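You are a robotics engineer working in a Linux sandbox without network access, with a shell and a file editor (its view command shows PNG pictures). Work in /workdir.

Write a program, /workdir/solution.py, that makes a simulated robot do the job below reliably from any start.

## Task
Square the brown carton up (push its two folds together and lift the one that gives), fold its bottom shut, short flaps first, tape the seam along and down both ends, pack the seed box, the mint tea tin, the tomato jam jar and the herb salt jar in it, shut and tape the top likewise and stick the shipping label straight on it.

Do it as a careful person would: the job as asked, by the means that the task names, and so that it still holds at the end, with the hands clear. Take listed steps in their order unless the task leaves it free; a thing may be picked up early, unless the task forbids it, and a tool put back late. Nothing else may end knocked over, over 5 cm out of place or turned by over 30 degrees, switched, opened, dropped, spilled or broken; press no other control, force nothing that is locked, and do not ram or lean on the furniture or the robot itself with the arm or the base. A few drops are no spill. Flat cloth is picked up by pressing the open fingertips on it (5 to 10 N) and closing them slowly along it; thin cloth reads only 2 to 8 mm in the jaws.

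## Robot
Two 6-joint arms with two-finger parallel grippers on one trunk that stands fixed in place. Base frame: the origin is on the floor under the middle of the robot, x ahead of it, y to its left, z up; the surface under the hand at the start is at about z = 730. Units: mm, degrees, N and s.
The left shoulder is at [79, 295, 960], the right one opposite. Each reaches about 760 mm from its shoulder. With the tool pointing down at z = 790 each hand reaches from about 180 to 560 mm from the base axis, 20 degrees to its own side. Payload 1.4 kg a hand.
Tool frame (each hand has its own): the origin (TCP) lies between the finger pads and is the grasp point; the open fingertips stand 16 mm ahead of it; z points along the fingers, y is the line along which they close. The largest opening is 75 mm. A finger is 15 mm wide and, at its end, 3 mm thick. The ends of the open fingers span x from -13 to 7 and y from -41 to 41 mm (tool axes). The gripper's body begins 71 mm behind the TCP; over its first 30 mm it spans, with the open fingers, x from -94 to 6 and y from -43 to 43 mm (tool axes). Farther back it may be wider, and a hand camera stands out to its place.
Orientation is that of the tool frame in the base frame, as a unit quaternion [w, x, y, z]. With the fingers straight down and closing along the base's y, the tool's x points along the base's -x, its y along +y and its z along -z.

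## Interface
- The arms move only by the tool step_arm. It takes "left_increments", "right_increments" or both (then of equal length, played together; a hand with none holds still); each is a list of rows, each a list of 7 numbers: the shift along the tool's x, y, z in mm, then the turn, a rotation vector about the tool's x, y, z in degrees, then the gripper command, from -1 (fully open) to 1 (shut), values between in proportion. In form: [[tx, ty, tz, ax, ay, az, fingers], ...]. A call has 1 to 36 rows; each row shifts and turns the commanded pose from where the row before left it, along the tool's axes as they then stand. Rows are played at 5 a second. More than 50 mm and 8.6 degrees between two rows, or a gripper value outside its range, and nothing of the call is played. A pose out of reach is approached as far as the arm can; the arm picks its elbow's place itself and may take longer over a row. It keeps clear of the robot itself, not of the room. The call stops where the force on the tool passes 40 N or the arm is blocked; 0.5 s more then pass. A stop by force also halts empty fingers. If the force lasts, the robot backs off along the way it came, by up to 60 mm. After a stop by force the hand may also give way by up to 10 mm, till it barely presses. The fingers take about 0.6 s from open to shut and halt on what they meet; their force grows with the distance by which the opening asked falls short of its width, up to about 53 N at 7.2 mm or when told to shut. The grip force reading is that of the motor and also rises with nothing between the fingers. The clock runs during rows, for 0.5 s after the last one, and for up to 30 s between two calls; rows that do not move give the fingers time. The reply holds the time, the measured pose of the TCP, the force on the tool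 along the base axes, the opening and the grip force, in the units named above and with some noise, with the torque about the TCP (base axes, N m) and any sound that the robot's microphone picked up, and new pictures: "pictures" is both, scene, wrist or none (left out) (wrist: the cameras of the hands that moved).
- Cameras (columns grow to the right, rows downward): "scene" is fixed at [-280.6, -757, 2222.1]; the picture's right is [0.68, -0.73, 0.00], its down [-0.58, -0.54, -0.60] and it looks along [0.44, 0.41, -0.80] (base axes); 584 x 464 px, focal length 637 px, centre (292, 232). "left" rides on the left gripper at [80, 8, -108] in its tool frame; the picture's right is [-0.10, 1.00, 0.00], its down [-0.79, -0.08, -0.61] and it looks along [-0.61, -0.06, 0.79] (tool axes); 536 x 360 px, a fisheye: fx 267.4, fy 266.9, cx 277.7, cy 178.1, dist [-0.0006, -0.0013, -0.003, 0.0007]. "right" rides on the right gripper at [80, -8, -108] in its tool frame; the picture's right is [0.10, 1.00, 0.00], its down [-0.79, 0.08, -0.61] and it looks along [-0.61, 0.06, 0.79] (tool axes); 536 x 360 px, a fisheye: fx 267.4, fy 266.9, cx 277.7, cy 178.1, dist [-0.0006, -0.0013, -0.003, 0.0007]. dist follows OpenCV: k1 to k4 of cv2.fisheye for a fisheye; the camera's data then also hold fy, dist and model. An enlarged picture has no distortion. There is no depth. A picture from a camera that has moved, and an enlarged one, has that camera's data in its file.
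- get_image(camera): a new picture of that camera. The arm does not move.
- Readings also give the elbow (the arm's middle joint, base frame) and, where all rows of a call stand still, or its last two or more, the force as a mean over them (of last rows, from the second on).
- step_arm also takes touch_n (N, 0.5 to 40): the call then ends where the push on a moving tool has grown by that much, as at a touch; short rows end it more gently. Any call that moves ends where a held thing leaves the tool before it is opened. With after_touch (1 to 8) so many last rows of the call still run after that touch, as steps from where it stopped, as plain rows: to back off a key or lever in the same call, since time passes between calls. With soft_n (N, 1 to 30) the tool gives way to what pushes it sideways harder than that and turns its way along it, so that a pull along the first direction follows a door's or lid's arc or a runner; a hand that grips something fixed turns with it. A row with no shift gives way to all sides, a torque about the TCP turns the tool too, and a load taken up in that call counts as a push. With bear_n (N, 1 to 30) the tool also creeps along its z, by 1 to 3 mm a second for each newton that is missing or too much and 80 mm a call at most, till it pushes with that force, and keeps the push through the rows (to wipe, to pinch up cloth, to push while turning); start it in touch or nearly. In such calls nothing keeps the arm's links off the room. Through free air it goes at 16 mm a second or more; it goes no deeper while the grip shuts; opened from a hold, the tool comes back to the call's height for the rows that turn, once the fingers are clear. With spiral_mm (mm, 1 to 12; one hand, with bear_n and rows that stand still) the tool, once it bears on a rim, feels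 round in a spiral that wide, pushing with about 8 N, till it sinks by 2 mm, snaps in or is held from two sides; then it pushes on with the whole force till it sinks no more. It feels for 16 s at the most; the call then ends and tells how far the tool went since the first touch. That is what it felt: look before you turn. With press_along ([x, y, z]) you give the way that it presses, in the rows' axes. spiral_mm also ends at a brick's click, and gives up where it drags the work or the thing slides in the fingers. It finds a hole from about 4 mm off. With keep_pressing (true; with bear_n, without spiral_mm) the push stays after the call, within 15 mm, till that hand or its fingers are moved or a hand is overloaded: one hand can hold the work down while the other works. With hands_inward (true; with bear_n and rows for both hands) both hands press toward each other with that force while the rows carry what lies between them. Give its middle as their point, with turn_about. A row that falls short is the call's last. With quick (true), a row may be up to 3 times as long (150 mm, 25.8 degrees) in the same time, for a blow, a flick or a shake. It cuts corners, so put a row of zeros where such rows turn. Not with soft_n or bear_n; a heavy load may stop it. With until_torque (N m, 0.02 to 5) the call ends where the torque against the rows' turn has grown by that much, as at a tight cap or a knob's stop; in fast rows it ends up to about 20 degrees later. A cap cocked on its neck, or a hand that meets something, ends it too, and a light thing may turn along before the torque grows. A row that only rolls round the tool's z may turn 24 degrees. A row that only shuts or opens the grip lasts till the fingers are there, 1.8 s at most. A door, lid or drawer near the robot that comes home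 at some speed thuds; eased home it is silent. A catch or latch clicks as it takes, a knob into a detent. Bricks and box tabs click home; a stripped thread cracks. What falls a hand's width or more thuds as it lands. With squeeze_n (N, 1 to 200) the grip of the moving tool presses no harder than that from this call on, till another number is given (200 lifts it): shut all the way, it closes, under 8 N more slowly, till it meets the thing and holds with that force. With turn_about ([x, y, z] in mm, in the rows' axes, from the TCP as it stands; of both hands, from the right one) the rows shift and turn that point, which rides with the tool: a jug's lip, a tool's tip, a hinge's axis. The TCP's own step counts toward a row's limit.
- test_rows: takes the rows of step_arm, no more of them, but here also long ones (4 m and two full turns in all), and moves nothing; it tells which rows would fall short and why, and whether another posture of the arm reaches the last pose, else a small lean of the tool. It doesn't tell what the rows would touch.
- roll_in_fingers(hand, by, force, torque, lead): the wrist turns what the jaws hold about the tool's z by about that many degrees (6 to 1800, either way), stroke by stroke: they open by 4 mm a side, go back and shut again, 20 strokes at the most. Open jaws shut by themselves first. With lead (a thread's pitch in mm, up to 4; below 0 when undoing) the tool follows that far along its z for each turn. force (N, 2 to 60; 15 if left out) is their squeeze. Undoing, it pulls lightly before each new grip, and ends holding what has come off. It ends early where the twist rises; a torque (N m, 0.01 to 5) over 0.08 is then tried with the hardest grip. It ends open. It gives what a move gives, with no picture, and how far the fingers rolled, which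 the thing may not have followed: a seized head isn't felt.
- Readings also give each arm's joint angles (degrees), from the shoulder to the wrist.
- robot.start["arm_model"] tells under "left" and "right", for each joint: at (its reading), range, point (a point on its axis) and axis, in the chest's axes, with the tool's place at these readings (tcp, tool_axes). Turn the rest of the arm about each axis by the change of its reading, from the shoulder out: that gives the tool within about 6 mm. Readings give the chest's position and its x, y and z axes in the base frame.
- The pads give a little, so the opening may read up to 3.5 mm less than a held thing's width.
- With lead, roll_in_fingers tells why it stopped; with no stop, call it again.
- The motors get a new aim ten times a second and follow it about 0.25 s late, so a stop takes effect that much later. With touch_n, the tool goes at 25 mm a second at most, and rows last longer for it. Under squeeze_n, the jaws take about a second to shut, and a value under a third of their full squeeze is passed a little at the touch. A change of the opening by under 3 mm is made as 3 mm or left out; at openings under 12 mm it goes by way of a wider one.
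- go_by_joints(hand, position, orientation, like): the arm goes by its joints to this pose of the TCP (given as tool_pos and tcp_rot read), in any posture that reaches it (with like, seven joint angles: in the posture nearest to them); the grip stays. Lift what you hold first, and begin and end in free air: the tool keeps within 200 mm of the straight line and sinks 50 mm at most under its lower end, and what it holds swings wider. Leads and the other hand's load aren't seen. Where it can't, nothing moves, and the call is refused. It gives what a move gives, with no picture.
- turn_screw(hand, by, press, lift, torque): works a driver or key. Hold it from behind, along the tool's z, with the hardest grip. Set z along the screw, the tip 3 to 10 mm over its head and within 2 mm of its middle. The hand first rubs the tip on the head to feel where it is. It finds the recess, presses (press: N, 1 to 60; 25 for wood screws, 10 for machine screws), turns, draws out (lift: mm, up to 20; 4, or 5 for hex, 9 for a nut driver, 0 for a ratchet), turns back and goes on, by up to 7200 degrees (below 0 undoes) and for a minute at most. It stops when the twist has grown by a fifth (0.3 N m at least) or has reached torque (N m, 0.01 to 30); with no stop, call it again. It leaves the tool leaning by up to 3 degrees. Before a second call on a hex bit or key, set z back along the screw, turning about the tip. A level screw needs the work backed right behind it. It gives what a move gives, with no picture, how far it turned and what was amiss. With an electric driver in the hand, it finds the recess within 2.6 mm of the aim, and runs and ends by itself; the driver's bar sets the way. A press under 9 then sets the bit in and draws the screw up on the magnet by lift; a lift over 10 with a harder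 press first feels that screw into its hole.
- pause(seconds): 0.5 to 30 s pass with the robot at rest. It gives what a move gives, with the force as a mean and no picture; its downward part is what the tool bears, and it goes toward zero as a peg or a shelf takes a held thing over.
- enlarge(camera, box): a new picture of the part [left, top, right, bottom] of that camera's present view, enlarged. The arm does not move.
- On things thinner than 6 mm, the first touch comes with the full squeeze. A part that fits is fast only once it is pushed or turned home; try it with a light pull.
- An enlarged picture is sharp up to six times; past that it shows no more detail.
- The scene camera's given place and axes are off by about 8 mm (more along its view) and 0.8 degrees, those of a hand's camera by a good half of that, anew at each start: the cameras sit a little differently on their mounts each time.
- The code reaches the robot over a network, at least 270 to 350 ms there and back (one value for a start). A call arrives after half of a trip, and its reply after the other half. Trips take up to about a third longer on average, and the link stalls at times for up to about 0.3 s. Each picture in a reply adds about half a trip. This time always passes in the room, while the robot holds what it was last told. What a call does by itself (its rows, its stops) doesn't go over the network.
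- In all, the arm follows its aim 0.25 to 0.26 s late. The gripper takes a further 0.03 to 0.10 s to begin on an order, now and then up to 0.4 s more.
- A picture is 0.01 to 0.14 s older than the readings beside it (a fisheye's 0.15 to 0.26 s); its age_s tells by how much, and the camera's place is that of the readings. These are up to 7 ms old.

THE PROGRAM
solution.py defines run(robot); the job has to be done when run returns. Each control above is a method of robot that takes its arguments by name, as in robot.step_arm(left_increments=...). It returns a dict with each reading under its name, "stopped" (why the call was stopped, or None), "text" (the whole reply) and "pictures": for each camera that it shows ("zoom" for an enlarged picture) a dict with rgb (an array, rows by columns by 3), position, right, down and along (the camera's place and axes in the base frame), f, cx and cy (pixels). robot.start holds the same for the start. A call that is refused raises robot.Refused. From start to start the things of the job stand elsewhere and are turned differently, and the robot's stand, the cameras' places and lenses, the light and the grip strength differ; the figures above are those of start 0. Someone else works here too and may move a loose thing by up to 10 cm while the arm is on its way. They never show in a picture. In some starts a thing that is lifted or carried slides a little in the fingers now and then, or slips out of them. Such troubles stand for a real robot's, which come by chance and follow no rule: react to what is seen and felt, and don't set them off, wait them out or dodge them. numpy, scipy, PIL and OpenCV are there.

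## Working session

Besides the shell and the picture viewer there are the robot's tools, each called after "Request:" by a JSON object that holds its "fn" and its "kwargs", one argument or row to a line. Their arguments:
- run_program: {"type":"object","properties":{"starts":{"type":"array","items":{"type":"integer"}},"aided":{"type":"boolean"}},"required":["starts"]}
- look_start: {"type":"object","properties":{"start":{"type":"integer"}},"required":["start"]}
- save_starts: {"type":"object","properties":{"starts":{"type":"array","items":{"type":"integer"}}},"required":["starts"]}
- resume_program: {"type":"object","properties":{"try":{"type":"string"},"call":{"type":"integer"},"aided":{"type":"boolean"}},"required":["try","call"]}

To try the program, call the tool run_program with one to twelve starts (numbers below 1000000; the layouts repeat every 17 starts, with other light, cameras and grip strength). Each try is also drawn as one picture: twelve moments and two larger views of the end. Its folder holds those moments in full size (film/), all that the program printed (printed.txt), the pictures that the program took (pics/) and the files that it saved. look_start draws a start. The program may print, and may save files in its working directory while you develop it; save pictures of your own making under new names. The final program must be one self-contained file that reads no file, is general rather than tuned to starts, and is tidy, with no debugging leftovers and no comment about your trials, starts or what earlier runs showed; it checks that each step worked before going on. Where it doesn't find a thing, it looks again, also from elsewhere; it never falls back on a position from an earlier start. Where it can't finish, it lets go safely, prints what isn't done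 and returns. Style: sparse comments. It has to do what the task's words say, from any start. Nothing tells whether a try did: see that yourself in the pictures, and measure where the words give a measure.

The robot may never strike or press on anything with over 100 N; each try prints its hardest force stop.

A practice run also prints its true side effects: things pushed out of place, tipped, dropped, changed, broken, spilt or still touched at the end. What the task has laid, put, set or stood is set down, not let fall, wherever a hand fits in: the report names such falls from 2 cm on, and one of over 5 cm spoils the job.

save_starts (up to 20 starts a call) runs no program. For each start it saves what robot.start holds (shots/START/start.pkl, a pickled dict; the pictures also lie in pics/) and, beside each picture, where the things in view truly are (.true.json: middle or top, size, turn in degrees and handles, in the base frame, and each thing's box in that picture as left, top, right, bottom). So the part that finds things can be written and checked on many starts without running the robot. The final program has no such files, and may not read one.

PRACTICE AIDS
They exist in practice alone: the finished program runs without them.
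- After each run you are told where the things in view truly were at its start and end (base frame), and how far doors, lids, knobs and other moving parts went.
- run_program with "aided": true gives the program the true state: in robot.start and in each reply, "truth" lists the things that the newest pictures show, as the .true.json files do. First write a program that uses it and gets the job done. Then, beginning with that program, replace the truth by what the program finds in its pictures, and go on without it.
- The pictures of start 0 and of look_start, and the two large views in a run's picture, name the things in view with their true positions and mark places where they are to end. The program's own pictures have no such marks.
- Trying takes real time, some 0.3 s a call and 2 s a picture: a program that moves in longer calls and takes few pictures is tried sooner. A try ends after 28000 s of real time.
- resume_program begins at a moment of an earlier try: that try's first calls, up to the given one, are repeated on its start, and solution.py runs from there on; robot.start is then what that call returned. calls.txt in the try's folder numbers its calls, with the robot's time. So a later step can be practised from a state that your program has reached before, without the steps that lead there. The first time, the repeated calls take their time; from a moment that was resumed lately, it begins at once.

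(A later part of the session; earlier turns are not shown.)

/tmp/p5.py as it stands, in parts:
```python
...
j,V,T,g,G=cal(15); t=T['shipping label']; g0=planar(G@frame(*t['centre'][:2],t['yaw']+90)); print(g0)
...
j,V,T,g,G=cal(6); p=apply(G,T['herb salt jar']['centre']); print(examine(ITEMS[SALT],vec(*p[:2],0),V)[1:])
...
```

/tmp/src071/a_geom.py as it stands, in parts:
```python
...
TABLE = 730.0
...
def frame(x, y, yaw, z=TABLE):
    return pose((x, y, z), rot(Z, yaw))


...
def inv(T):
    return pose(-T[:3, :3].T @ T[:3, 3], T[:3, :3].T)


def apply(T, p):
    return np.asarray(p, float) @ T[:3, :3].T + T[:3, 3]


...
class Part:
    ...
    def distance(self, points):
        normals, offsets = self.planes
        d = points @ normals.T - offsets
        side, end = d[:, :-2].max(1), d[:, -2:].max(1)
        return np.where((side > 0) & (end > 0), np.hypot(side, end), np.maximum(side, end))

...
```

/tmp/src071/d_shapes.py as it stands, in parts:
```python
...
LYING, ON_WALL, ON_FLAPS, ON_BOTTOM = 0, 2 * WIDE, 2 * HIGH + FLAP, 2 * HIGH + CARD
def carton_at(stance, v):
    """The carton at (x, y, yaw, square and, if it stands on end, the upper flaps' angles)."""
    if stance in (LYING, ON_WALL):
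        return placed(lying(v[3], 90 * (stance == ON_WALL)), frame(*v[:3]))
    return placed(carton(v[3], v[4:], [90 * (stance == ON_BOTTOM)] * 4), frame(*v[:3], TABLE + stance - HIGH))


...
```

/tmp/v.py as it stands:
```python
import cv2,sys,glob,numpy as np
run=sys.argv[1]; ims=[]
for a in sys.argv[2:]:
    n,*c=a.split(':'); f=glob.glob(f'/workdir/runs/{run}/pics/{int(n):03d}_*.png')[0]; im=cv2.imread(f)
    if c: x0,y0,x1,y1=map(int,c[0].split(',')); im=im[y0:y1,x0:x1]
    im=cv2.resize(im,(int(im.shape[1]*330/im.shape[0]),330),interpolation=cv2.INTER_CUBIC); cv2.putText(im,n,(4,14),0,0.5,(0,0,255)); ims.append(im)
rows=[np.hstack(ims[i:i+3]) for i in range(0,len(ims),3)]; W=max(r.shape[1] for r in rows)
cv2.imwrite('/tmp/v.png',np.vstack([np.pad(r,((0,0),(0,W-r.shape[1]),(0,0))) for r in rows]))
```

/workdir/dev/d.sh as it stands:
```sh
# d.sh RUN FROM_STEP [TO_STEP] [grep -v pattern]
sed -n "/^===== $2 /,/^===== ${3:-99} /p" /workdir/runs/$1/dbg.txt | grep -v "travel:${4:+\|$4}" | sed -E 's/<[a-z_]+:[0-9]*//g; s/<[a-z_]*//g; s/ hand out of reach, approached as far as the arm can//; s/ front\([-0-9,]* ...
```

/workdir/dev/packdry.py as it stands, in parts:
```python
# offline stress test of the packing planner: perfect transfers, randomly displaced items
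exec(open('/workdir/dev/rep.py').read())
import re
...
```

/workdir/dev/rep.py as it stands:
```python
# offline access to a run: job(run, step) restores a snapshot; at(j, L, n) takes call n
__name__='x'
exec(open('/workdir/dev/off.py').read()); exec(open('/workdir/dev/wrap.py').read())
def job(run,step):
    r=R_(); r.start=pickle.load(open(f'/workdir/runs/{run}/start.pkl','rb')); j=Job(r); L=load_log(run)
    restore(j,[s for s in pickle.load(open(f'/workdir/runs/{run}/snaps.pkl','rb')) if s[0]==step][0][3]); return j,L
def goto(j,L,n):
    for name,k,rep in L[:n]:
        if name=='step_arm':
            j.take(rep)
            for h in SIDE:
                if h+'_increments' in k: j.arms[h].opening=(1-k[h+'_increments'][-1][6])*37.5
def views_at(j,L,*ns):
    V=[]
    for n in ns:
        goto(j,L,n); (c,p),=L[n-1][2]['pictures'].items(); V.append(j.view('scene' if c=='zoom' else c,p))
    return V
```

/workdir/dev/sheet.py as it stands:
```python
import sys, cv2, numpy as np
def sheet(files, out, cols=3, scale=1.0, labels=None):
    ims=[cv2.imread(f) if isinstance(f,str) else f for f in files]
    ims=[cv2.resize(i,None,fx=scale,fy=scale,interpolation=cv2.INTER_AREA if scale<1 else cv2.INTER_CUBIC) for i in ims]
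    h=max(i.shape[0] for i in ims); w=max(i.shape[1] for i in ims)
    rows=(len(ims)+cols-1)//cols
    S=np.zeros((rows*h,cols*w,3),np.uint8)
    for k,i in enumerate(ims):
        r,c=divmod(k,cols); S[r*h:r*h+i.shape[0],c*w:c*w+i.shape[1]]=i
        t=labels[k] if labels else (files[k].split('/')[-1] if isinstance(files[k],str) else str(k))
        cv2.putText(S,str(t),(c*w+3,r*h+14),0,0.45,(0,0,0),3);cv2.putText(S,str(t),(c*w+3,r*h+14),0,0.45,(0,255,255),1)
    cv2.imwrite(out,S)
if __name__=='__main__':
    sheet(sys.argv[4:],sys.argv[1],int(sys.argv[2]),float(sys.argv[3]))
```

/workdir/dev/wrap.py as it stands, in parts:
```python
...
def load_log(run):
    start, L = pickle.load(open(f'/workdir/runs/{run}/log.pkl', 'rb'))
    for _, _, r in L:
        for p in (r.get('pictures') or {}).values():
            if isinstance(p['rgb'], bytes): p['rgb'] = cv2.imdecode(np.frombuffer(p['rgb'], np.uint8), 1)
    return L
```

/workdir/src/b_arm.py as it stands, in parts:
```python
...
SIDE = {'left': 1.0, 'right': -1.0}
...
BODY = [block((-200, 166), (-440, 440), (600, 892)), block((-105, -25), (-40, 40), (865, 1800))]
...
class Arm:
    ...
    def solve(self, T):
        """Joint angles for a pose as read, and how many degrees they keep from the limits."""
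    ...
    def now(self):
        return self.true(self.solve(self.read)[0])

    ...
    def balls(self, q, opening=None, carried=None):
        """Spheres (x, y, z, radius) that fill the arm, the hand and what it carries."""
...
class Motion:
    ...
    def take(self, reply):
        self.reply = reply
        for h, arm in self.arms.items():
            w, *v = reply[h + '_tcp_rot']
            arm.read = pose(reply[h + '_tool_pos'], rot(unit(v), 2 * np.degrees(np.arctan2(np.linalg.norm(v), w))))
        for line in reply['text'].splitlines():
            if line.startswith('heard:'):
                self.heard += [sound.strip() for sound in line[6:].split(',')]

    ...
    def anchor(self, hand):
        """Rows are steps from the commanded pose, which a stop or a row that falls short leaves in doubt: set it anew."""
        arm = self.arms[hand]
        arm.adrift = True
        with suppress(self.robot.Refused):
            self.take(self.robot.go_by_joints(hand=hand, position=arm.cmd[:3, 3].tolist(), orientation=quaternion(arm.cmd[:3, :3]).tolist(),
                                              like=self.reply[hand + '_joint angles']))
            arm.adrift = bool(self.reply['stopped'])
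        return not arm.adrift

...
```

```bash
cd /workdir; cat > /tmp/a.py <<'E'
exec(open('/workdir/dev/rep.py').read())
import sys
run,a,b=sys.argv[1],int(sys.argv[2]),int(sys.argv[3])
L=load_log(run)
np.set_printoptions(precision=0,suppress=True,linewidth=200)
for n in range(a,b):
    name,k,rep=L[n-1]
    hs=[h for h in SIDE if h+'_increments' in k or k.get('hand')==h]
    if not hs: continue
    h=hs[-1]
    print(n,name[:4],h[0],len(k.get(h+'_increments',[])),str(rep['stopped'] or '')[:50],np.array(rep[h+'_tool_pos']),np.array(rep[h+'_joint angles']),'w%.0f'%rep[h+'_width'],[l[l.index('(row'):][:110] for l in rep['text'].splitlines() if 'out of reach' in l])
E
W=120 sh dev/d.sh 072_start23 2 4 '   fit\|ANCHOR' | head -40
```

```text
===== 2 stand it bottom up call 80
place_for (440,-135,0)
option left 60
  84 t282 raise_tube:1739 L(340,-51,906) f(0,-0,2) w75 
  85 t285 raise_tube:1740 L(380,-114,891) f(-1,2,1) w75 
  86 t287 raise_tube:1741 L(390,-113,927) f(0,-0,-2) w7 
  87 t292 raise_tube:1743 L(454,-122,1035) f(-3,1,-3) w3 
  88 t294 raise_tube:1744 L(461,-122,1012) f(0,-0,0) w3 
  89 t296 raise_tube:1745 L(461,-124,1013) f(-1,0,0) w24 
  90 t299 raise_tube:1746 L(525,-125,971) f(-7,3,-0) w24 
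  91 t302 raise_tube:1747 L(524,-125,972) f(-1,0,-0) w45 
  92 t304 raise_tube:1748 L(522,-69,1017) f(4,-3,2) w45 
BOX (425,-120,-0,89,2,0,-0,0) true 
===== 3 fold the bottom shut call 105
place_for (440,-135,0)
  110 t378 hold_sides:1856 L(432,2,875) f(-2,1,0) w0 R(429,-242,878) f(3,-2,-0) w0 
  111 t380 hold_sides:1857 L(431,-3,878) f(1,7,0) w0 R(428,-236,880) f(2,-8,-1) w0 
  112 t382 carry:1871 L(442,-18,877) f(0,8,1) w0 R(441,-251,879) f(-0,-7,1) w0 
  113 t384 carry:1872 L(447,19,881) f(2,-2,-1) w0 R(446,-290,883) f(-3,2,-0) w0 
BOX (438,-134,1,74,2,0,-2,1) true 
place_for (438,-134,1)
option left 0
option right 8
  120 t406 fold_short:1793 L(436,8,958) f(2,0,2) w40 R(439,-277,959) f(1,-0,0) w40 
  121 t411 fold_short:1794 L(434,-72,887) f(-1,1,4) w40 R(441,-195,890) f(-2,-1,3) w40 
  122 t414 fold_short:1795 L(437,-37,956) f(4,-2,0) w40 R(437,-232,957) f(1,-1,-1) w40 
  123 t415 rise:403 L(439,-40,995) f(-3,2,-2) w40 R(439,-233,996) f(1,1,-1) w40 
BOX (440,-166,53,54,0,0,-1,0) true 
place_for (440,-135,0)
  141 t482 hold_sides:1856 L(347,-88,876) f(-1,3,2) w0 R(539,-236,881) f(-2,0,-1) w0 
  142 t484 hold_sides:1857 L(356,-102,889) f(-1,1,-1) w0 R(522,-224,885) f(3,-2,-0) w0 
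  143 t488 carry:1871 L(441,-32,892) f(-0,0,1) w0 R(433,-232,885) f(-2,-0,1) w0 
  144 t491 carry:1872 L(448,19,879) f(2,-1,-2) w0 R(446,-291,883) f(-2,2,0) w0 
BOX (456,-141,70,50,0,2,0,1) true 
place_for (440,-135,0)
  158 t526 attempt:1671 L(301,-72,897) f(-0,2,-1) w22 R(570,-185,874) f(4,-2,-1) w22 
  160 t529 attempt:1674 L(289,-72,911) f(-0,0,0) w22 
  162 t531 attempt:1674 R(565,-192,873) f(0,-0,-1) w22 
BOX (451,-139,70,52,-1,1,-1,1) true 
place_for (440,-135,0)
```

```bash
cd /workdir && W=140 sh dev/d.sh 072_start44 0 2 '   fit\|ANCHOR\|^ *\[' | head -70; head -c 600 runs/072_start44/printed.txt
```

```text
===== 0 find the things and make room call 0
CAL (array([ 359.4, -230.6,    1.5]), np.float64(0.9826030927835051), np.int64(1525)) [ 1.5 -0.3 -6.6 -1.3 -1.2  0.1 -1.5  1.3  0.8  2.7 -1.
NOTE carton (359,-231,2) 1.00 (-10,-0,0) None
NOTE gun (406,-641,6) 0.56 (0,0,10) None
NOTE label (487,36,2) 0.87 (0,0,10) None
NOTE seed box (377,-18,136) 0.71 (0,0,10) None
NOTE herb salt jar (333,93,-16) 0.80 (0,0,10) None
NOTE tomato jam jar (224,-80,25) 0.61 (0,0,10) None
NOTE mint tea tin (216,141,63) 0.73 (0,0,10) None
STOCK edge 188 None
NOTE herb salt jar (330,94,12) 0.53 (0,0,10) None
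  38 t119 transfer:1450 L(329,93,758) f(-0,-0,1) w66 
  39 t121 transfer:1451 L(330,93,758) f(-1,1,1) w45 
  40 t124 transfer:1455 L(333,93,831) f(0,0,-2) w45 
  42 t128 set_down:1474 L(317,125,777) f(0,-0,-0) w45 
  43 t130 set_down:1475 L(316,124,757) f(-0,0,1) w45 
  44 t132 let_loose:1480 L(315,124,757) f(1,-1,1) w55 
  45 t134 let_loose:1483 L(317,124,833) f(1,0,-1) w55 
TRANSFER True herb salt jar left ease5.5 0 (333,93,330) (316,124,-35)
NOTE seed box (376,-20,136) 0.71 (0,0,10) None
  48 t143 transfer:1450 L(375,-20,736) f(0,0,1) w68 
  49 t146 transfer:1451 L(374,-20,734) f(-1,2,0) w46 
  50 t148 transfer:1455 L(376,-21,810) f(0,0,-2) w46 
  52 t157 set_down:1474 L(331,220,755) f(-1,1,0) w46 
  53 t159 set_down:1475 L(332,220,736) f(-0,0,1) w46 
  54 t160 let_loose:1480 L(332,220,736) f(-0,0,1) w57 
  55 t163 let_loose:1483 L(335,220,809) f(0,0,-2) w57 
TRANSFER True seed box left ease5.5 0 (377,-18,226) (332,220,-16)
NOTE tomato jam jar (223,-76,5) 0.47 (0,0,10) None
  59 t171 transfer:1450 L(218,-71,786) f(1,-4,-1) w72 
  60 t174 transfer:1451 L(220,-74,788) f(0,-0,0) w49 
  61 t176 transfer:1455 L(222,-77,834) f(1,-1,-3) w49 
  63 t183 set_down:1474 L(424,154,784) f(-2,2,6) w49 
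  64 t185 set_down:1475 L(422,155,779) f(3,5,28) w49 
  65 t188 transfer:1462 L(426,152,834) f(0,1,-4) w49 
  67 t195 set_down:1474 L(221,-73,786) f(2,-4,10) w49 
  68 t197 set_down:1475 L(219,-70,779) f(2,-4,30) w49 
NOTE tomato jam jar (318,167,-4) 0.53 (0,10,0) None
===== 1 square the carton up call 71
place_for (395,-225,-8)
option left (0, 30)
option right (0, 20)
  73 t216 attempt:1671 L(218,-71,786) f(4,-4,11) w49 R(386,-73,924) f(3,2,1) w75 
  75 t220 attempt:1674 L(223,-80,855) f(0,1,-1) w49 
  77 t223 attempt:1674 R(383,-73,996) f(-0,-2,-2) w75 
BOX (359,-231,1,3) true 
place_for (395,-225,-8)
option left (0, 30)
option right (0, 20)
  85 t252 drag_flat:1683 L(377,-206,787) f(-3,5,22) w49 R(366,-446,759) f(1,-0,1) w0 
  86 t254 drag_flat:1684 L(380,-211,774) f(-6,9,31) w49 R(367,-445,743) f(-1,0,16) w0 
  87 t258 drag_flat:1685 L(426,-215,777) f(-10,2,25) w49 R(368,-443,744) f(-3,-6,13) w0 
  88 t261 drag_flat:1686 L(405,-170,797) f(0,-0,-3) w49 R(372,-439,805) f(-0,0,-2) w0 
BOX (360,-231,1,3) true 
place_for (395,-225,-8)
option left (0, 30)
option right (0, 20)
  96 t288 drag_flat:1683 L(373,-199,785) f(-5,8,27) w49 R(368,-447,760) f(0,-1,2) w0 
!! stopped in row 6 (left hand): the force on the tool passed its limit at 42 N (the readings are from after the stop); the commanded pose i
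  99 t292 drag_flat:1684 L(377,-207,791) f(-1,2,3) w49 R(368,-447,745) f(-1,0,5) w0 
  100 t293 attempt:1671 L(378,-208,794) f(2,-3,-0) w49 R(370,-443,745) f(0,1,2) w22 
  101 t296 attempt:1674 L(363,-181,875) f(-1,-0,-4) w49 
  102 t298 attempt:1674 R(358,-438,837) f(-0,-0,-2) w22 
BOX (361,-232,1,3) true 
place_for (395,-225,-8)
option left (0, 30)
option right (0, 20)
  110 t323 drag_flat:1683 L(370,-197,782) f(-5,9,26) w49 R(367,-448,758) f(-0,-0,1) w0 
!! stopped in row 5 (left hand): the force on the tool passed its limit at 42 N (the readings are from after the stop); the commanded pose i
  113 t327 drag_flat:1684 L(377,-209,792) f(-2,4,2) w49 R(367,-448,745) f(-1,-1,3) w0 
0:0 tomato jam jar: the hand does not get down
1:208 Mishap: the left arm has no free way
Mishap: stopped in row 6 (left hand): the force on the tool passed its limit at 42 N (the readings are from after the stop); the commanded pose is now the measured one
Mishap: stopped in row 5 (left hand): the force on the tool passed its limit at 42 N (the readings are from after the stop); the commanded pose is now the measured one
Mishap: stopped in row 4 (left hand): the force on the tool passed its limit at 52 N (the readings are from after the stop); the commanded pose is now the measured one
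Mishap
```

```bash
cd /workdir && python3 /tmp/a.py 072_start44 56 70; grep -n "ANCHOR" runs/072_start44/dbg.txt | head -3; grep "TRANSFER" runs/072_start44/dbg.txt | head; echo; W=150 sh dev/d.sh 072_start23 2 4 'ANCHOR' | grep -v "^  [0-9]* t" | sed -n 1,40p; python3 /tmp/a.py 072_start23 152 158
```

```text
56 step l 14  [ 218. -100.  860.] [67. 60.  0. 44. 82. 89.  5.] w72 []
58 step l 10  [216. -95. 809.] [67. 60.  0. 56. 71. 89.  5.] w72 ["(row 6: the arm would meet the robot's body; short by 5.0 mm and 0.0 degrees)"]
59 go_b l 0  [215. -93. 808.] [67. 59.  0. 56. 71. 89.  5.] w72 []
60 step l 5  [217. -96. 810.] [67. 60.  0. 56. 71. 89.  5.] w49 []
61 step l 4  [220. -97. 856.] [67. 58.  0. 48. 80. 89.  5.] w49 []
62 step l 20  [440. 148. 852.] [16. 46.  0. 71. 67. 86. 42.] w49 []
63 step l 8  [438. 147. 802.] [16. 50.  0. 76. 58. 85. 42.] w49 []
64 step l 6  [436. 148. 796.] [15. 51.  0. 76. 58. 84. 42.] w49 []
65 step l 7  [439. 145. 852.] [16. 46.  0. 71. 67. 85. 42.] w49 []
66 step l 21  [220. -94. 858.] [67. 57.  0. 50. 79. 89.  4.] w49 []
67 step l 8  [218. -94. 807.] [67. 60.  0. 56. 71. 89.  4.] w49 []
68 step l 6  [216. -91. 800.] [67. 60.  0. 56. 70. 89.  4.] w49 []
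69 step r 22  [364. -78. 904.] [ 44.  37.   0.  75.  75.  97. -53.] w75 []
4:ANCHOR right True
54:ANCHOR left False
55:ANCHOR left True
TRANSFER True herb salt jar left ease5.5 0 (333,93,330) (316,124,-35)
TRANSFER True seed box left ease5.5 0 (377,-18,226) (332,220,-16)

===== 2 stand it bottom up call 80
place_for (440,-135,0)
option left 60
    fit (426,-120,-0,90,1,-1,-1,-0) q0.60 n244 [0.5 1.  0.3 0.9 1.8 1.4 0.8 2.8] 3
    fit (475,-119,2,104) q0.29 n84 [1.8 1.3 0.8 1.6] 3
    fit (490,-122,-3,2) q0.20 n38 [3.1 2.1 1.6 1. ] 3
    fit (426,-119,-0,89,2,-0,-1,-0) q0.60 n340 [0.5 0.8 0.3 0.6 2.4 1.3 0.7 1.3] 4
    fit (426,-119,-0,89,2,-0,-1,-0) q0.62 n330 [0.5 0.8 0.3 0.6 1.8 1.2 0.7 1.3] 4
    fit (405,-122,-23,94,-1,-0,-22,1) q0.15 n87 [1.8 1.5 1.2 1.4 2.4 1.8 2.6 1.9] 4
    fit (376,-122,1,89) q0.25 n111 [1.2 1.2 0.7 0.9] 4
    fit (422,-121,-0,101) q0.21 n93 [1.7 1.1 0.9 1.2] 4
    fit (449,-93,19,2) q0.04 n14 [3.9 3.6 1.7 1. ] 4
    fit (369,4,28,3) q0.09 n33 [2.5 2.5 0.9 0.9] 4
    fit (425,-120,-0,89,2,-1,-0,0) q0.60 n415 [0.5 0.7 0.3 0.6 1.8 1.1 0.8 1.2] 5
    fit (425,-120,-0,89,2,-1,-0,0) q0.61 n421 [0.5 0.7 0.3 0.6 1.8 1.1 0.8 1.2] 5
    fit (424,-121,-1,89,2,-1,-1,0) q0.57 n406 [0.6 0.7 0.3 0.6 1.8 1.1 0.9 1.1] 5
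    fit (377,-121,1,89) q0.28 n159 [0.9 0.9 0.5 0.8] 5
    fit (377,-121,1,89) q0.26 n154 [0.9 0.9 0.5 0.9] 5
    fit (415,-107,-21,2) q0.12 n40 [1.3 2.4 0.9 1. ] 5
    fit (453,-86,19,2) q0.04 n16 [3.8 2.6 1.5 1. ] 5
    fit (425,-119,-0,89,2,-0,-0,-0) q0.65 n525 [0.5 0.7 0.2 0.5 1.8 1.1 0.8 1.1] 6
    fit (425,-119,-0,89,2,-0,-0,-0) q0.65 n525 [0.5 0.7 0.2 0.6 1.8 1.1 0.8 1.1] 6
    fit (401,-120,-10,98,6,-2,-12,-1) q0.35 n275 [1.3 0.7 0.7 0.9 1.4 1.1 1.6 1.3] 6
    fit (377,-121,1,90) q0.27 n189 [0.9 0.9 0.5 0.8] 6
    fit (376,-121,0,90) q0.27 n189 [1.  0.9 0.6 0.8] 6
    fit (451,-89,18,2) q0.05 n22 [4.2 2.7 1.7 1. ] 6
    fit (416,-104,-21,2) q0.12 n47 [1.1 2.  0.8 1. ] 6
    fit (425,-120,-0,89,2,0,-0,0) q0.66 n636 [0.4 0.6 0.2 0.5 1.8 0.8 0.6 1.1] 7
    fit (425,-120,-0,89,2,0,-0,0) q0.66 n635 [0.4 0.6 0.2 0.5 1.8 0.8 0.6 1.1] 7
    fit (398,-119,-22,98,6,-3,-17,-1) q0.14 n145 [1.4 1.1 0.9 1.1 1.8 1.4 1.9 1.8] 7
    fit (404,-120,-1,94) q0.22 n164 [1.2 0.9 0.6 0.5] 7
    fit (411,-117,-8,95) q0.12 n87 [1.5 1.3 1.2 0.8] 7
    fit (455,-167,-0,1) q0.08 n41 [1.3 4.3 0.7 1. ] 7
    fit (456,-222,-1,2) q0.11 n44 [1.3 2.5 0.8 1. ] 7
BOX (425,-120,-0,89,2,0,-0,0) true 
===== 3 fold the bottom shut call 105
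place_for (440,-135,0)
    fit (438,-134,1,74,2,0,-2,1) q0.94 n184 [0.6 1.1 0.3 0.9 1.8 1.5 0.9 2.3] 2
    fit (438,-134,1,74,2,0,-2,1) q0.94 n182 [0.6 1.1 0.3 0.9 1.8 1.5 1.  2.3] 2
    fit (438,-134,1,74,2,0,-2,1) q0.94 n182 [0.6 1.1 0.3 0.9 1.8 1.5 0.9 2.3] 2
152 step l 21  [289. -63. 911.] [ 68.  20.   0. 102.  44. 131. 116.] w0 ['(row 15: joint 6 at its end (1 is at the shoulder); short by 4.0 mm and 2.0 degrees)']
153 go_b l 0  [290. -63. 910.] [ 68.  20.   0. 102.  44. 131. 116.] w0 []
154 step l 6  [291. -62. 908.] [ 68.  21.   0. 103.  43. 131. 116.] w0 ['(row 2: joint 6 at its end (1 is at the shoulder); short by 5.0 mm and 5.0 degrees)']
155 go_b l 0  [291. -62. 907.] [ 68.  21.   0. 103.  43. 131. 116.] w0 []
156 step l 6  [292. -61. 904.] [ 68.  21.   0. 104.  42. 131. 116.] w0 ['(row 2: joint 6 at its end (1 is at the shoulder); short by 5.0 mm and 5.0 degrees)']
157 go_b l 0  [292. -62. 905.] [ 68.  21.   0. 104.  42. 131. 116.] w0 []
```

```bash
cd /workdir && ls runs/072_start23/pics | sed -n 28,62p | tr '\n' ' '; W=150 sh dev/d.sh 072_start23 0 2 'ANCHOR\|^ *\[' | tail -32 | cut -c1-130; cat dev/v.py | head -30
```

```text
032_left.png 035_left.json 035_left.png 038_left.json 038_left.png 040_left.json 040_left.png 043_left.json 043_left.png 046_scene.json 046_scene.png 049_left.json 049_left.png 051_left.json 051_left.png 054_left.json 054_left.png 078_zoom.json 078_zoom.png 079_right.json 079_right.png 103_zoom.json 103_zoom.png 104_left.json 104_left.png 106_right.json 106_right.png 122_zoom.json 122_zoom.png 123_left.json 123_left.png 126_left.json 126_left.png 128_right.json 128_right.png   48 t158 let_loose:1480 L(387,156,760) f(-0,0,0) w61 
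  49 t160 let_loose:1483 L(388,155,836) f(0,-0,-2) w61 
TRANSFER True tomato jam jar left ease5.5 0 (420,102,330) (386,156,26)
===== 1 square the carton up call 49
place_for (470,-90,8)
option left (0, 20)
option right (0, 20)
  53 t172 drag_flat:1683 L(461,-49,755) f(-0,1,1) w0 R(533,-302,759) f(-0,-0,1) w0 
  54 t175 drag_flat:1684 L(462,-49,738) f(-3,2,10) w0 R(534,-302,743) f(-4,-0,14) w0 
  55 t178 drag_flat:1685 L(479,-38,740) f(3,-4,5) w0 R(512,-300,744) f(5,0,8) w0 
  56 t181 drag_flat:1686 L(470,-39,800) f(0,-1,-1) w0 R(508,-301,804) f(1,0,-1) w0 
    fit (483,-90,7,2) q0.97 n184 [0.7 0.8 0.3 0.6] 2
    fit (483,-90,7,2) q0.97 n183 [0.7 0.8 0.3 0.6] 2
    fit (483,-90,7,2) q0.99 n187 [0.7 0.8 0.3 0.6] 2
BOX (483,-90,7,2) true 
place_for (483,-90,7)
  63 t201 open_up:1702 L(470,36,736) f(-1,1,1) w0 R(521,-373,739) f(-1,0,1) w0 
  64 t203 open_up:1703 L(471,37,730) f(-2,1,10) w0 R(520,-374,730) f(-1,0,14) w0 
  65 t206 open_up:1704 L(469,27,730) f(-4,9,8) w0 
  66 t208 open_up:1705 L(472,10,733) f(2,6,0) w0 R(520,-369,729) f(-2,-6,15) w0 
  67 t211 open_up:1706 L(473,11,776) f(2,4,-2) w0 
  68 t215 open_up:1710 L(468,2,779) f(-1,23,1) w0 R(517,-363,729) f(1,-22,17) w0 
  69 t216 open_up:1710 L(467,1,780) f(0,26,2) w0 R(516,-362,728) f(1,-24,17) w0 
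  70 t218 open_up:1710 L(467,-0,781) f(-5,31,3) w0 R(516,-361,728) f(2,-26,17) w0 
  71 t225 open_up:1713 L(470,15,734) f(-2,8,-0) w0 R(517,-325,834) f(4,-10,4) w0 
  72 t233 open_up:1715 L(478,-19,845) f(3,5,-3) w0 R(494,-180,874) f(-1,-8,2) w0 
  74 t252 open_up:1717 L(476,18,731) f(0,2,5) w0 R(508,-283,866) f(-4,-1,-1) w0 
  75 t254 open_up:1718 L(470,63,846) f(0,0,-2) w0 R(517,-322,930) f(-6,1,-0) w0 
    fit (489,-114,5,92) q0.92 n257 [0.5 0.9 0.3 0.5] 3
    fit (489,-118,5,2) q0.28 n68 [0.7 2.  0.6 1. ] 3
BOX (489,-114,5,92) true 
===== 2 stand it bottom up call 80
# v.py RUN n[:x0,y0,x1,y1] ... : the first picture at or after call n of log.pkl -> /tmp/v.png
import cv2,sys,pickle,numpy as np
ims=[]
for a in sys.argv[1:]:
    if '_start' in a: L=pickle.load(open(f'/workdir/runs/{a}/log.pkl','rb'))[1]; continue
    n,*c=a.split(':'); n=int(n); n+=(n<0)*(len(L)+1)
    while not L[n-1][2].get('pictures'): n+=1
    im=list(L[n-1][2]['pictures'].values())[0]['rgb']; im=np.ascontiguousarray((cv2.imdecode(np.frombuffer(im,np.uint8),1) if isinstance(im,bytes) else np.asarray(im,np.uint8))[...,::-1])
    if c: x0,y0,x1,y1=map(int,c[0].split(',')); im=im[y0:y1,x0:x1]
    im=cv2.resize(im,(int(im.shape[1]*300/im.shape[0]),300),interpolation=cv2.INTER_AREA if im.shape[0]>300 else cv2.INTER_CUBIC); cv2.putText(im,str(n),(4,14),0,0.5,(0,0,255)); ims.append(im)
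rows=[np.hstack(ims[i:i+3]) for i in range(0,len(ims),3)]; W=max(r.shape[1] for r in rows)
cv2.imwrite('/tmp/v.png',np.vstack([np.pad(r,((0,0),(0,W-r.shape[1]),(0,0))) for r in rows]))
```

View /workdir/runs/072_start23/film.png

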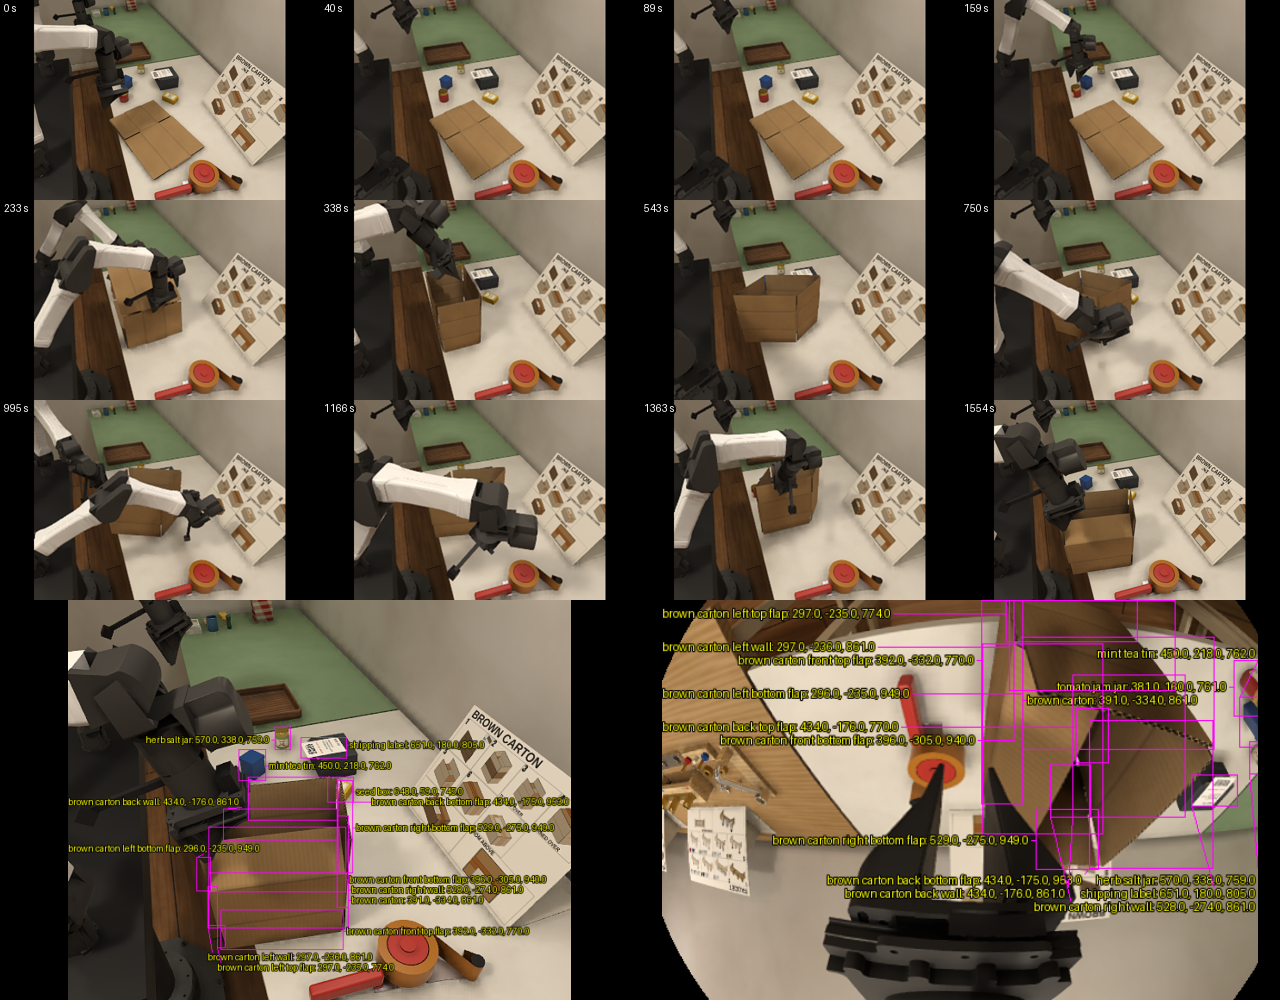

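```bash
cd /workdir && cat > /tmp/b.py <<'E'
exec(open('/workdir/dev/rep.py').read())
L=load_log('072_start23')
print([(n,list(r['pictures'])[0]) for n,(a,k,r) in enumerate(L,1) if r.get('pictures') and 92<n<140])
E
python3 /tmp/b.py; python3 dev/v.py 072_start23 93 96 100 104 114 126; grep -n "^def draw" -A14 dev/off.py | head -30
```

```text
[(95, 'zoom'), (96, 'left'), (98, 'left'), (100, 'right'), (102, 'left'), (104, 'right'), (106, 'left'), (116, 'zoom'), (117, 'left'), (126, 'zoom'), (127, 'left'), (129, 'left'), (131, 'right'), (133, 'left'), (135, 'right'), (137, 'left')]
18:def draw(v,shapes,around='plain',scale=1):
19-    im=np.ascontiguousarray(v.image[...,::-1]); im=cv2.resize(im,None,fx=scale,fy=scale,interpolation=cv2.INTER_CUBIC)
20-    for parts in shapes:
21-        i,l,o=contour(parts,v,5)
22-        for p in v.project(points_on(parts,i,l)): cv2.circle(im,((p+.5)*scale).astype(int).tolist(),0,(0,0,255),1)
23-        for p in Edges(parts,v,5,10,around).pixels: cv2.circle(im,((p+.5)*scale).astype(int).tolist(),1,(0,255,0),-1)
24-    return im
25-def cal(s):
26-    j,V,T=load(f'060_start{s}'); e,g=pickle.load(open(f'/tmp/cal{s}.pkl','rb'))
27-    for h,a in j.arms.items(): a.set_errors(e[h])
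28-    for v in V: v.follow()
29-    c=T['brown carton']; G=frame(*g)@inv(frame(*c['centre'][:2],c['yaw']+90))
30-    return j,V,T,g,G
31-def crop(v,p,r,size=220,shapes=(),around='plain'):
32-    u=v.project(vec(*p)); d=np.linalg.norm(v.T[:3,3]-p); k=size/2/(r*v.f[0]/d)
```

View /tmp/v.png

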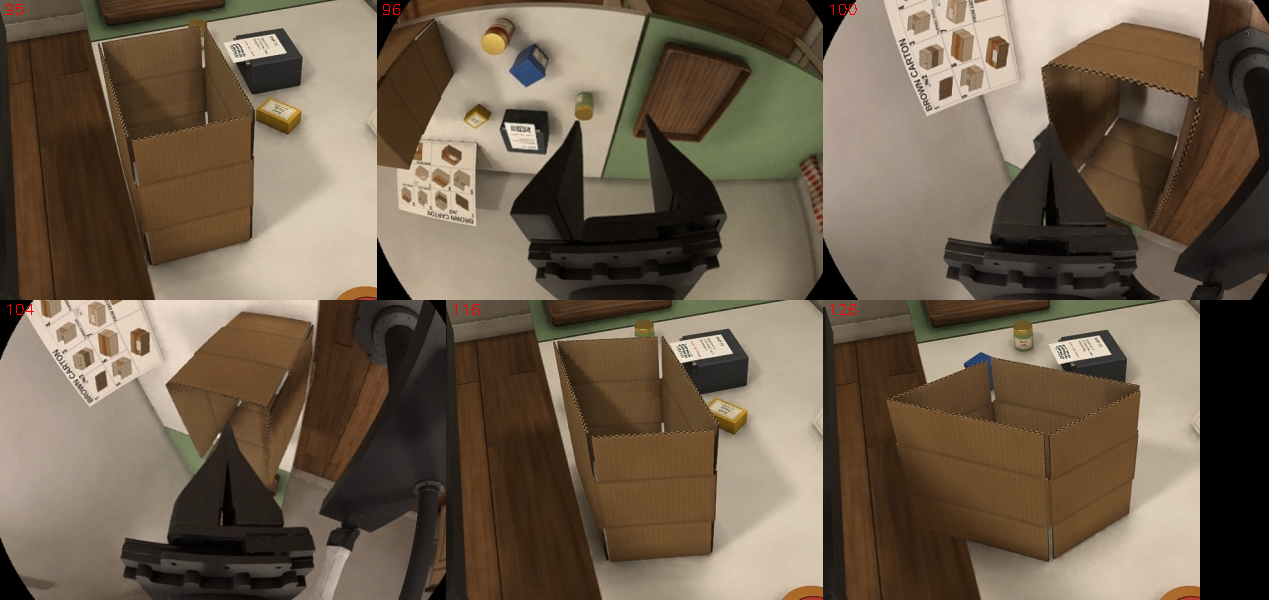

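```bash
cd /workdir && grep STOCK runs/072_start23/dbg.txt; grep "NOTE carton" runs/072_start23/dbg.txt; for s in 81 35; do echo == $s; W=130 sh dev/d.sh 072_start$s 6 7 'ANCHOR\|   fit\|^ *\[\|let_loose\|option' | grep -B13 -A12 '^!!' ; done
```

```text
STOCK edge 338 None
NOTE carton (473,-98,16) 1.00 (-10,-0,0) None
== 81
TRANSFER True mint tea tin right ease4.9 -26 (298,92,-221) (342,-80,-74,14)
NOTE tomato jam jar (218,346,-308) 0.49 (0,0,10) None
  400 t1176 transfer:1450 L(215,350,774) f(-0,0,1) w73 
  401 t1179 transfer:1451 L(215,350,773) f(0,0,1) w50 
  402 t1181 transfer:1455 L(221,348,847) f(0,-0,-3) w50 
  404 t1187 set_down:1474 L(312,61,789) f(1,-0,-1) w50 
  405 t1189 set_down:1475 L(310,61,775) f(2,2,14) w50 
TRANSFER True tomato jam jar left ease3.5 -10 (218,348,315) (314,60,2)
BOX (349,-149,8,89,-1,1,-2,1) true 
NOTE tomato jam jar (321,65,-4) 0.55 (0,0,10) None
  419 t1230 transfer:1450 R(317,60,769) f(-0,-0,1) w73 
  420 t1233 transfer:1451 R(319,61,768) f(1,1,0) w51 
  421 t1235 transfer:1455 R(319,61,843) f(0,1,-3) w51 
!! stopped in row 15 (right hand): the force on the tool passed its limit at 46 N (the readings are from after the stop); the comm
  425 t1245 set_down:1474 R(330,-223,851) f(0,0,-2) w51 
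  426 t1248 transfer:1462 R(355,-221,966) f(0,-0,-4) w51 
  428 t1256 set_down:1474 R(320,64,787) f(-0,-0,-0) w51 
  429 t1258 set_down:1475 R(320,64,771) f(-3,-2,7) w51 
NOTE tomato jam jar (315,67,6) 0.68 (0,0,10) None
BOX (331,-153,7,89,-1,1,-2,1) true 
NOTE tomato jam jar (318,68,-8) 0.60 (0,0,10) None
  448 t1330 transfer:1450 R(320,67,769) f(-1,-1,1) w72 
  449 t1332 transfer:1451 R(320,67,766) f(-1,-2,0) w51 
  450 t1334 transfer:1455 R(320,67,841) f(2,5,-3) w51 
  452 t1343 set_down:1474 R(335,-225,797) f(-0,1,-1) w51 
  453 t1345 set_down:1475 R(333,-227,778) f(-2,2,8) w51 
== 35
TRANSFER False tomato jam jar left ease5.5 0 (468,204,345) (372,60,7)
NOTE tomato jam jar (458,154,-41) 0.70 (0,0,10) None
  350 t1072 transfer:1450 L(458,155,759) f(-0,-0,1) w72 
  351 t1074 transfer:1451 L(457,155,759) f(0,-0,2) w51 
  352 t1077 transfer:1455 L(462,154,831) f(1,-1,-3) w51 
  354 t1081 set_down:1474 L(372,60,777) f(0,-1,-1) w51 
  355 t1084 set_down:1475 L(372,61,760) f(-0,0,2) w51 
TRANSFER True tomato jam jar left ease5.5 0 (457,156,345) (372,60,7)
BOX (409,-134,7,91,-1,1,-1,1) true 
NOTE tomato jam jar (377,61,-400) 0.49 (0,0,10) None
  364 t1110 transfer:1450 R(379,57,766) f(-1,-1,1) w72 
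  365 t1112 transfer:1451 R(380,59,765) f(-1,-2,0) w51 
  366 t1114 transfer:1455 R(380,56,839) f(-1,0,-3) w51 
!! stopped in row 14 (right hand): the force on the tool passed its limit at 47 N (the readings are from after the stop); the comm
  370 t1126 set_down:1474 R(387,-207,856) f(2,1,2) w51 
  371 t1129 transfer:1462 R(416,-205,966) f(0,-1,-3) w51 
  373 t1137 set_down:1474 R(376,59,785) f(-0,-0,-0) w51 
  374 t1139 set_down:1475 R(377,61,766) f(-0,0,-1) w51 
NOTE tomato jam jar (366,59,11) 0.91 (0,0,10) None
BOX (399,-137,6,91,-1,0,-1,0) true 
NOTE tomato jam jar (369,62,32) 0.50 (0,0,10) None
  388 t1188 transfer:1450 R(374,57,768) f(-0,0,1) w72 
  389 t1191 transfer:1451 R(375,58,767) f(-1,-3,1) w51 
  390 t1193 transfer:1455 R(376,59,841) f(0,1,-3) w51 
  392 t1203 set_down:1474 R(402,-213,796) f(-0,0,-0) w51 
  393 t1205 set_down:1475 R(402,-213,777) f(-0,-0,-1) w51 
```

```bash
cd /workdir && cat > /tmp/b.py <<'E'
exec(open('/workdir/dev/rep.py').read())
np.set_printoptions(precision=0,suppress=True,linewidth=200)
for run,box,ns in (('072_start81',(349,-149,8,89,-1,1,-2,1),range(422,426)),('072_start35',(409,-134,7,91,-1,1,-1,1),range(367,371))):
    j,L=job(run,6); parts=carton_at(ON_BOTTOM,np.array(box,float)); C=frame(*box[:3],TABLE)
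    for n in ns:
        goto(j,L,n); a=j.right; a.take=None
        rep=L[n-1][2]; j.take(rep)
        B=a.balls(a.solve(a.read)[0],51)
        d=np.array([p.distance(B[:,:3])-B[:,3] for p in parts]); T=a.now()
        print(run,n,L[n-1][0],'tcp',apply(inv(C),T[:3,3]),'z',(inv(C)@T)[:3,2].round(2)*100,'x',(inv(C)@T)[:3,0].round(2)*100,rep['right_force'],rep['right_joint angles'])
        for k in np.argsort(d.min(0))[:3]: print('      part',d[:,k].argmin(),'d%.0f'%d[:,k].min(),'tool',apply(inv(T),B[k,:3]),B[k,3],'box',apply(inv(C),B[k,:3]))
# body clearance in 44
j,L=job('072_start44',1)
for n in (58,59,68):
    j.take(L[n-1][2]); a=j.left; B=a.balls(a.solve(a.read)[0],72); d=np.array([p.distance(B[:,:3])-B[:,3] for p in BODY]); k=d.min(0).argmin()
    print(n,d.min(1),B[k],apply(inv(a.now()),B[k,:3]), 'as read', apply(a.read@inv(a.now()),B[k,:3]))
j,L=job('071_start61',1)
for n in (4,):
    j.take(L[n-1][2]); a=j.right; B=a.balls(a.solve(a.read)[0],72); d=np.array([p.distance(B[:,:3])-B[:,3] for p in BODY]); k=d.min(0).argmin()
    print(n,d.min(1),B[k],apply(inv(a.now()),B[k,:3]), 'as read', apply(a.read@inv(a.now()),B[k,:3]))
j,L=job('067_start30',6)
for n in (239,252,254,266,268,280,282,294):
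  j.take(L[n-1][2])
  for h in SIDE:
    if h+' hand out' in L[n-1][2]['text']:
      a=j.arms[h]; B=a.balls(a.solve(a.read)[0],0); d=np.array([p.distance(B[:,:3])-B[:,3] for p in BODY]); k=d.min(0).argmin()
      print(n,h,d.min(1),B[k],apply(inv(a.now()),B[k,:3]), 'as read', apply(a.read@inv(a.now()),B[k,:3]))
E
python3 /tmp/b.py; grep -n "def carton_at" -B22 -A22 src/d_shapes.py | cut -c1-200
```

```text
072_start81 422 step_arm tcp [-12. -72. 254.] z [ 25. -13. -96.] x [  9. -98.  16.] [1.8, 1.4, -0.6] [30.0, -3.7, 0.0, 110.2, 63.3, 103.8, -76.1]
      part 10 d61 tool [ 3. 29. 12.] 4.0 box [-36. -80. 236.]
      part 1 d63 tool [-4. 29. 12.] 4.0 box [-37. -73. 235.]
      part 1 d67 tool [ 1. 30.  2.] 6.0 box [-40. -77. 245.]
072_start81 423 step_arm tcp [-28. -69. 137.] z [  8. -11. -99.] x [ 14. -98.  12.] [0.5, 0.5, -2.2] [29.4, 8.5, 0.0, 123.9, 46.5, 99.3, -77.7]
      part 1 d-8 tool [-84.  34. -58.] 11.0 box [-78.  15. 182.]
      part 1 d-5 tool [-55.  35. -50.] 12.0 box [-74. -15. 177.]
      part 1 d-3 tool [-30.  36. -50.] 13.0 box [-71. -39. 180.]
072_start81 424 go_by_joints tcp [-34. -70. 137.] z [  5. -12. -99.] x [ 14. -98.  12.] [1.5, 1.1, -4.0] [29.4, 8.4, 0.0, 123.8, 48.2, 98.9, -77.7]
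      part 1 d-12 tool [-84.  34. -58.] 11.0 box [-83.  14. 183.]
      part 1 d-10 tool [-55.  35. -50.] 12.0 box [-79. -16. 179.]
      part 1 d-8 tool [-30.  36. -50.] 13.0 box [-76. -41. 182.]
072_start81 425 go_by_joints tcp [-30. -69. 136.] z [  7. -11. -99.] x [ 14. -98.  12.] [0.5, 0.3, -1.6] [29.3, 8.5, 0.0, 123.9, 47.0, 99.0, -77.7]
      part 1 d-9 tool [-84.  34. -58.] 11.0 box [-79.  15. 182.]
      part 1 d-6 tool [-55.  35. -50.] 12.0 box [-76. -14. 178.]
      part 1 d-5 tool [-30.  36. -50.] 13.0 box [-73. -39. 181.]
072_start35 367 step_arm tcp [ -9. -71. 249.] z [ 25. -14. -96.] x [ 10. -98.  17.] [0.1, 0.1, -0.5] [29.0, 10.3, 0.0, 96.7, 59.6, 104.8, -82.5]
      part 10 d57 tool [ 3. 29. 12.] 4.0 box [-34. -80. 231.]
      part 10 d60 tool [-4. 29. 12.] 4.0 box [-34. -73. 230.]
      part 10 d64 tool [ 1. 30.  2.] 6.0 box [-38. -77. 240.]
072_start35 368 step_arm tcp [-31. -69. 141.] z [  5. -10. -99.] x [ 17. -98.  11.] [-1.3, -2.1, 5.1] [27.9, 19.5, 0.0, 107.7, 49.8, 98.4, -85.0]
      part 1 d-8 tool [-55.  35. -50.] 12.0 box [-77. -16. 184.]
      part 1 d-6 tool [-84.  34. -58.] 11.0 box [-81.  13. 189.]
      part 1 d-5 tool [-30.  36. -50.] 13.0 box [-73. -41. 187.]
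072_start35 369 go_by_joints tcp [-30. -69. 142.] z [  5. -10. -99.] x [ 17. -98.  11.] [-0.7, -0.6, 4.0] [27.8, 19.4, 0.0, 107.7, 49.8, 98.5, -85.0]
      part 1 d-7 tool [-55.  35. -50.] 12.0 box [-77. -17. 185.]
      part 1 d-6 tool [-84.  34. -58.] 11.0 box [-81.  13. 190.]
      part 1 d-4 tool [-30.  36. -50.] 13.0 box [-73. -41. 187.]
072_start35 370 go_by_joints tcp [-31. -69. 142.] z [  5.  -9. -99.] x [ 17. -98.  10.] [1.8, 1.3, 1.8] [27.9, 19.4, 0.0, 107.7, 49.9, 98.2, -85.1]
      part 1 d-8 tool [-55.  35. -50.] 12.0 box [-77. -16. 185.]
      part 1 d-6 tool [-84.  34. -58.] 11.0 box [-82.  13. 190.]
      part 1 d-5 tool [-30.  36. -50.] 13.0 box [-74. -41. 187.]
58 [  9. 105.] [ 186. -106.  833.   11.] [ -3. -45. -30.] as read [ 180. -121.  840.]
59 [  8. 105.] [ 185. -104.  831.   11.] [ -3. -45. -30.] as read [ 179. -119.  838.]
68 [  9. 105.] [ 186. -102.  823.   11.] [ -3. -45. -30.] as read [ 180. -118.  830.]
4 [ 60. 194.] [ 227. -368.  912.    4.] [  3. -39.  12.] as read [ 222. -370.  910.]
239 right [-29.  64.] [153. 211. 867.  16.] [-80.  29. -77.] as read [151. 209. 876.]
252 right [-6. 78.] [176. 207. 894.  16.] [-80.  29. -77.] as read [174. 205. 903.]
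254 right [-15.  76.] [167. 207. 867.  16.] [-80.  29. -77.] as read [165. 205. 876.]
266 right [-4. 72.] [178. 172. 889.  16.] [-80.  29. -77.] as read [176. 170. 896.]
268 right [-12.  72.] [170. 178. 867.  16.] [-80.  29. -77.] as read [168. 176. 875.]
280 right [-8. 75.] [174. 208. 888.  16.] [-80.  29. -77.] as read [172. 205. 897.]
282 right [-13.  74.] [169. 207. 868.  16.] [-80.  29. -77.] as read [167. 204. 877.]
294 right [-9. 58.] [168. 177. 899.  16.] [-66.  29. -77.] as read [166. 174. 907.]
7-
8-def carton(square=90, upper=(0, 0, 0, 0), lower=(0, 0, 0, 0)):
9-    """The carton about its middle, open along z. Its flaps (front, left, back, right) are folded in by the angles."""
10-    across, parts = WIDE * vec(sin(square), -cos(square), 0), []
11-    sides = ((-across, 180), (LONG * Y, square), (across, 0), (-LONG * Y, 180 + square))
12-    for k, (middle, facing) in enumerate(sides):
13-        S, half, height = pose(middle, rot(Z, facing)), (LONG, WIDE)[k % 2], HIGH - CARD * (k % 2)
14-        parts.append(block((0, CARD), (-half, half), (-height, height), 'card', S))
15-        for s, angle in ((1, upper[k]), (-1, lower[k])):
16-            parts.append(block((0, CARD), (3 - half, half - 3), (0, s * FLAP), 'card', S @ pose(s * height * Z, rot(Y, -s * angle))))
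17-    return parts
18-
19-
20-def lying(square, far_flaps=0):
21-    """The carton on a long wall, about the middle of that wall, open towards the robot."""
22-    return placed(carton(square, lower=[far_flaps] * 4), pose((0, -WIDE * cos(square), CARD + WIDE * sin(square)), rot(Y, -90)))
23-
24-
25-# How the carton stands, named by the height of its upper creases.
26-LYING, ON_WALL, ON_FLAPS, ON_BOTTOM = 0, 2 * WIDE, 2 * HIGH + FLAP, 2 * HIGH + CARD
27-
28-
29:def carton_at(stance, v):
30-    """The carton at (x, y, yaw, square and, if it stands on end, the upper flaps' angles)."""
31-    if stance in (LYING, ON_WALL):
32-        return placed(lying(v[3], 90 * (stance == ON_WALL)), frame(*v[:3]))
33-    return placed(carton(v[3], v[4:], [90 * (stance == ON_BOTTOM)] * 4), frame(*v[:3], TABLE + stance - HIGH))
34-
35-
36-def at(parts):
37-    """The shape of parts that stand on the table at (x, y, yaw)."""
38-    return lambda v: placed(parts, frame(*v[:3]))
39-
40-
41-def jar(radius, height, colour):
42-    return [cylinder(radius - 1, (0, height - 12), colour), cylinder(radius, (height - 12, height), 'gold')]
43-
44-
45-def resting(parts, R):
46-    """The parts turned by R and set on the table about their middle."""
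47-    corners = corners_of(parts) @ R.T
48-    low, high = corners.min(0), corners.max(0)
49-    return placed(parts, pose(-vec(*(low + high)[:2] / 2, low[2]), R))
50-
51-
```

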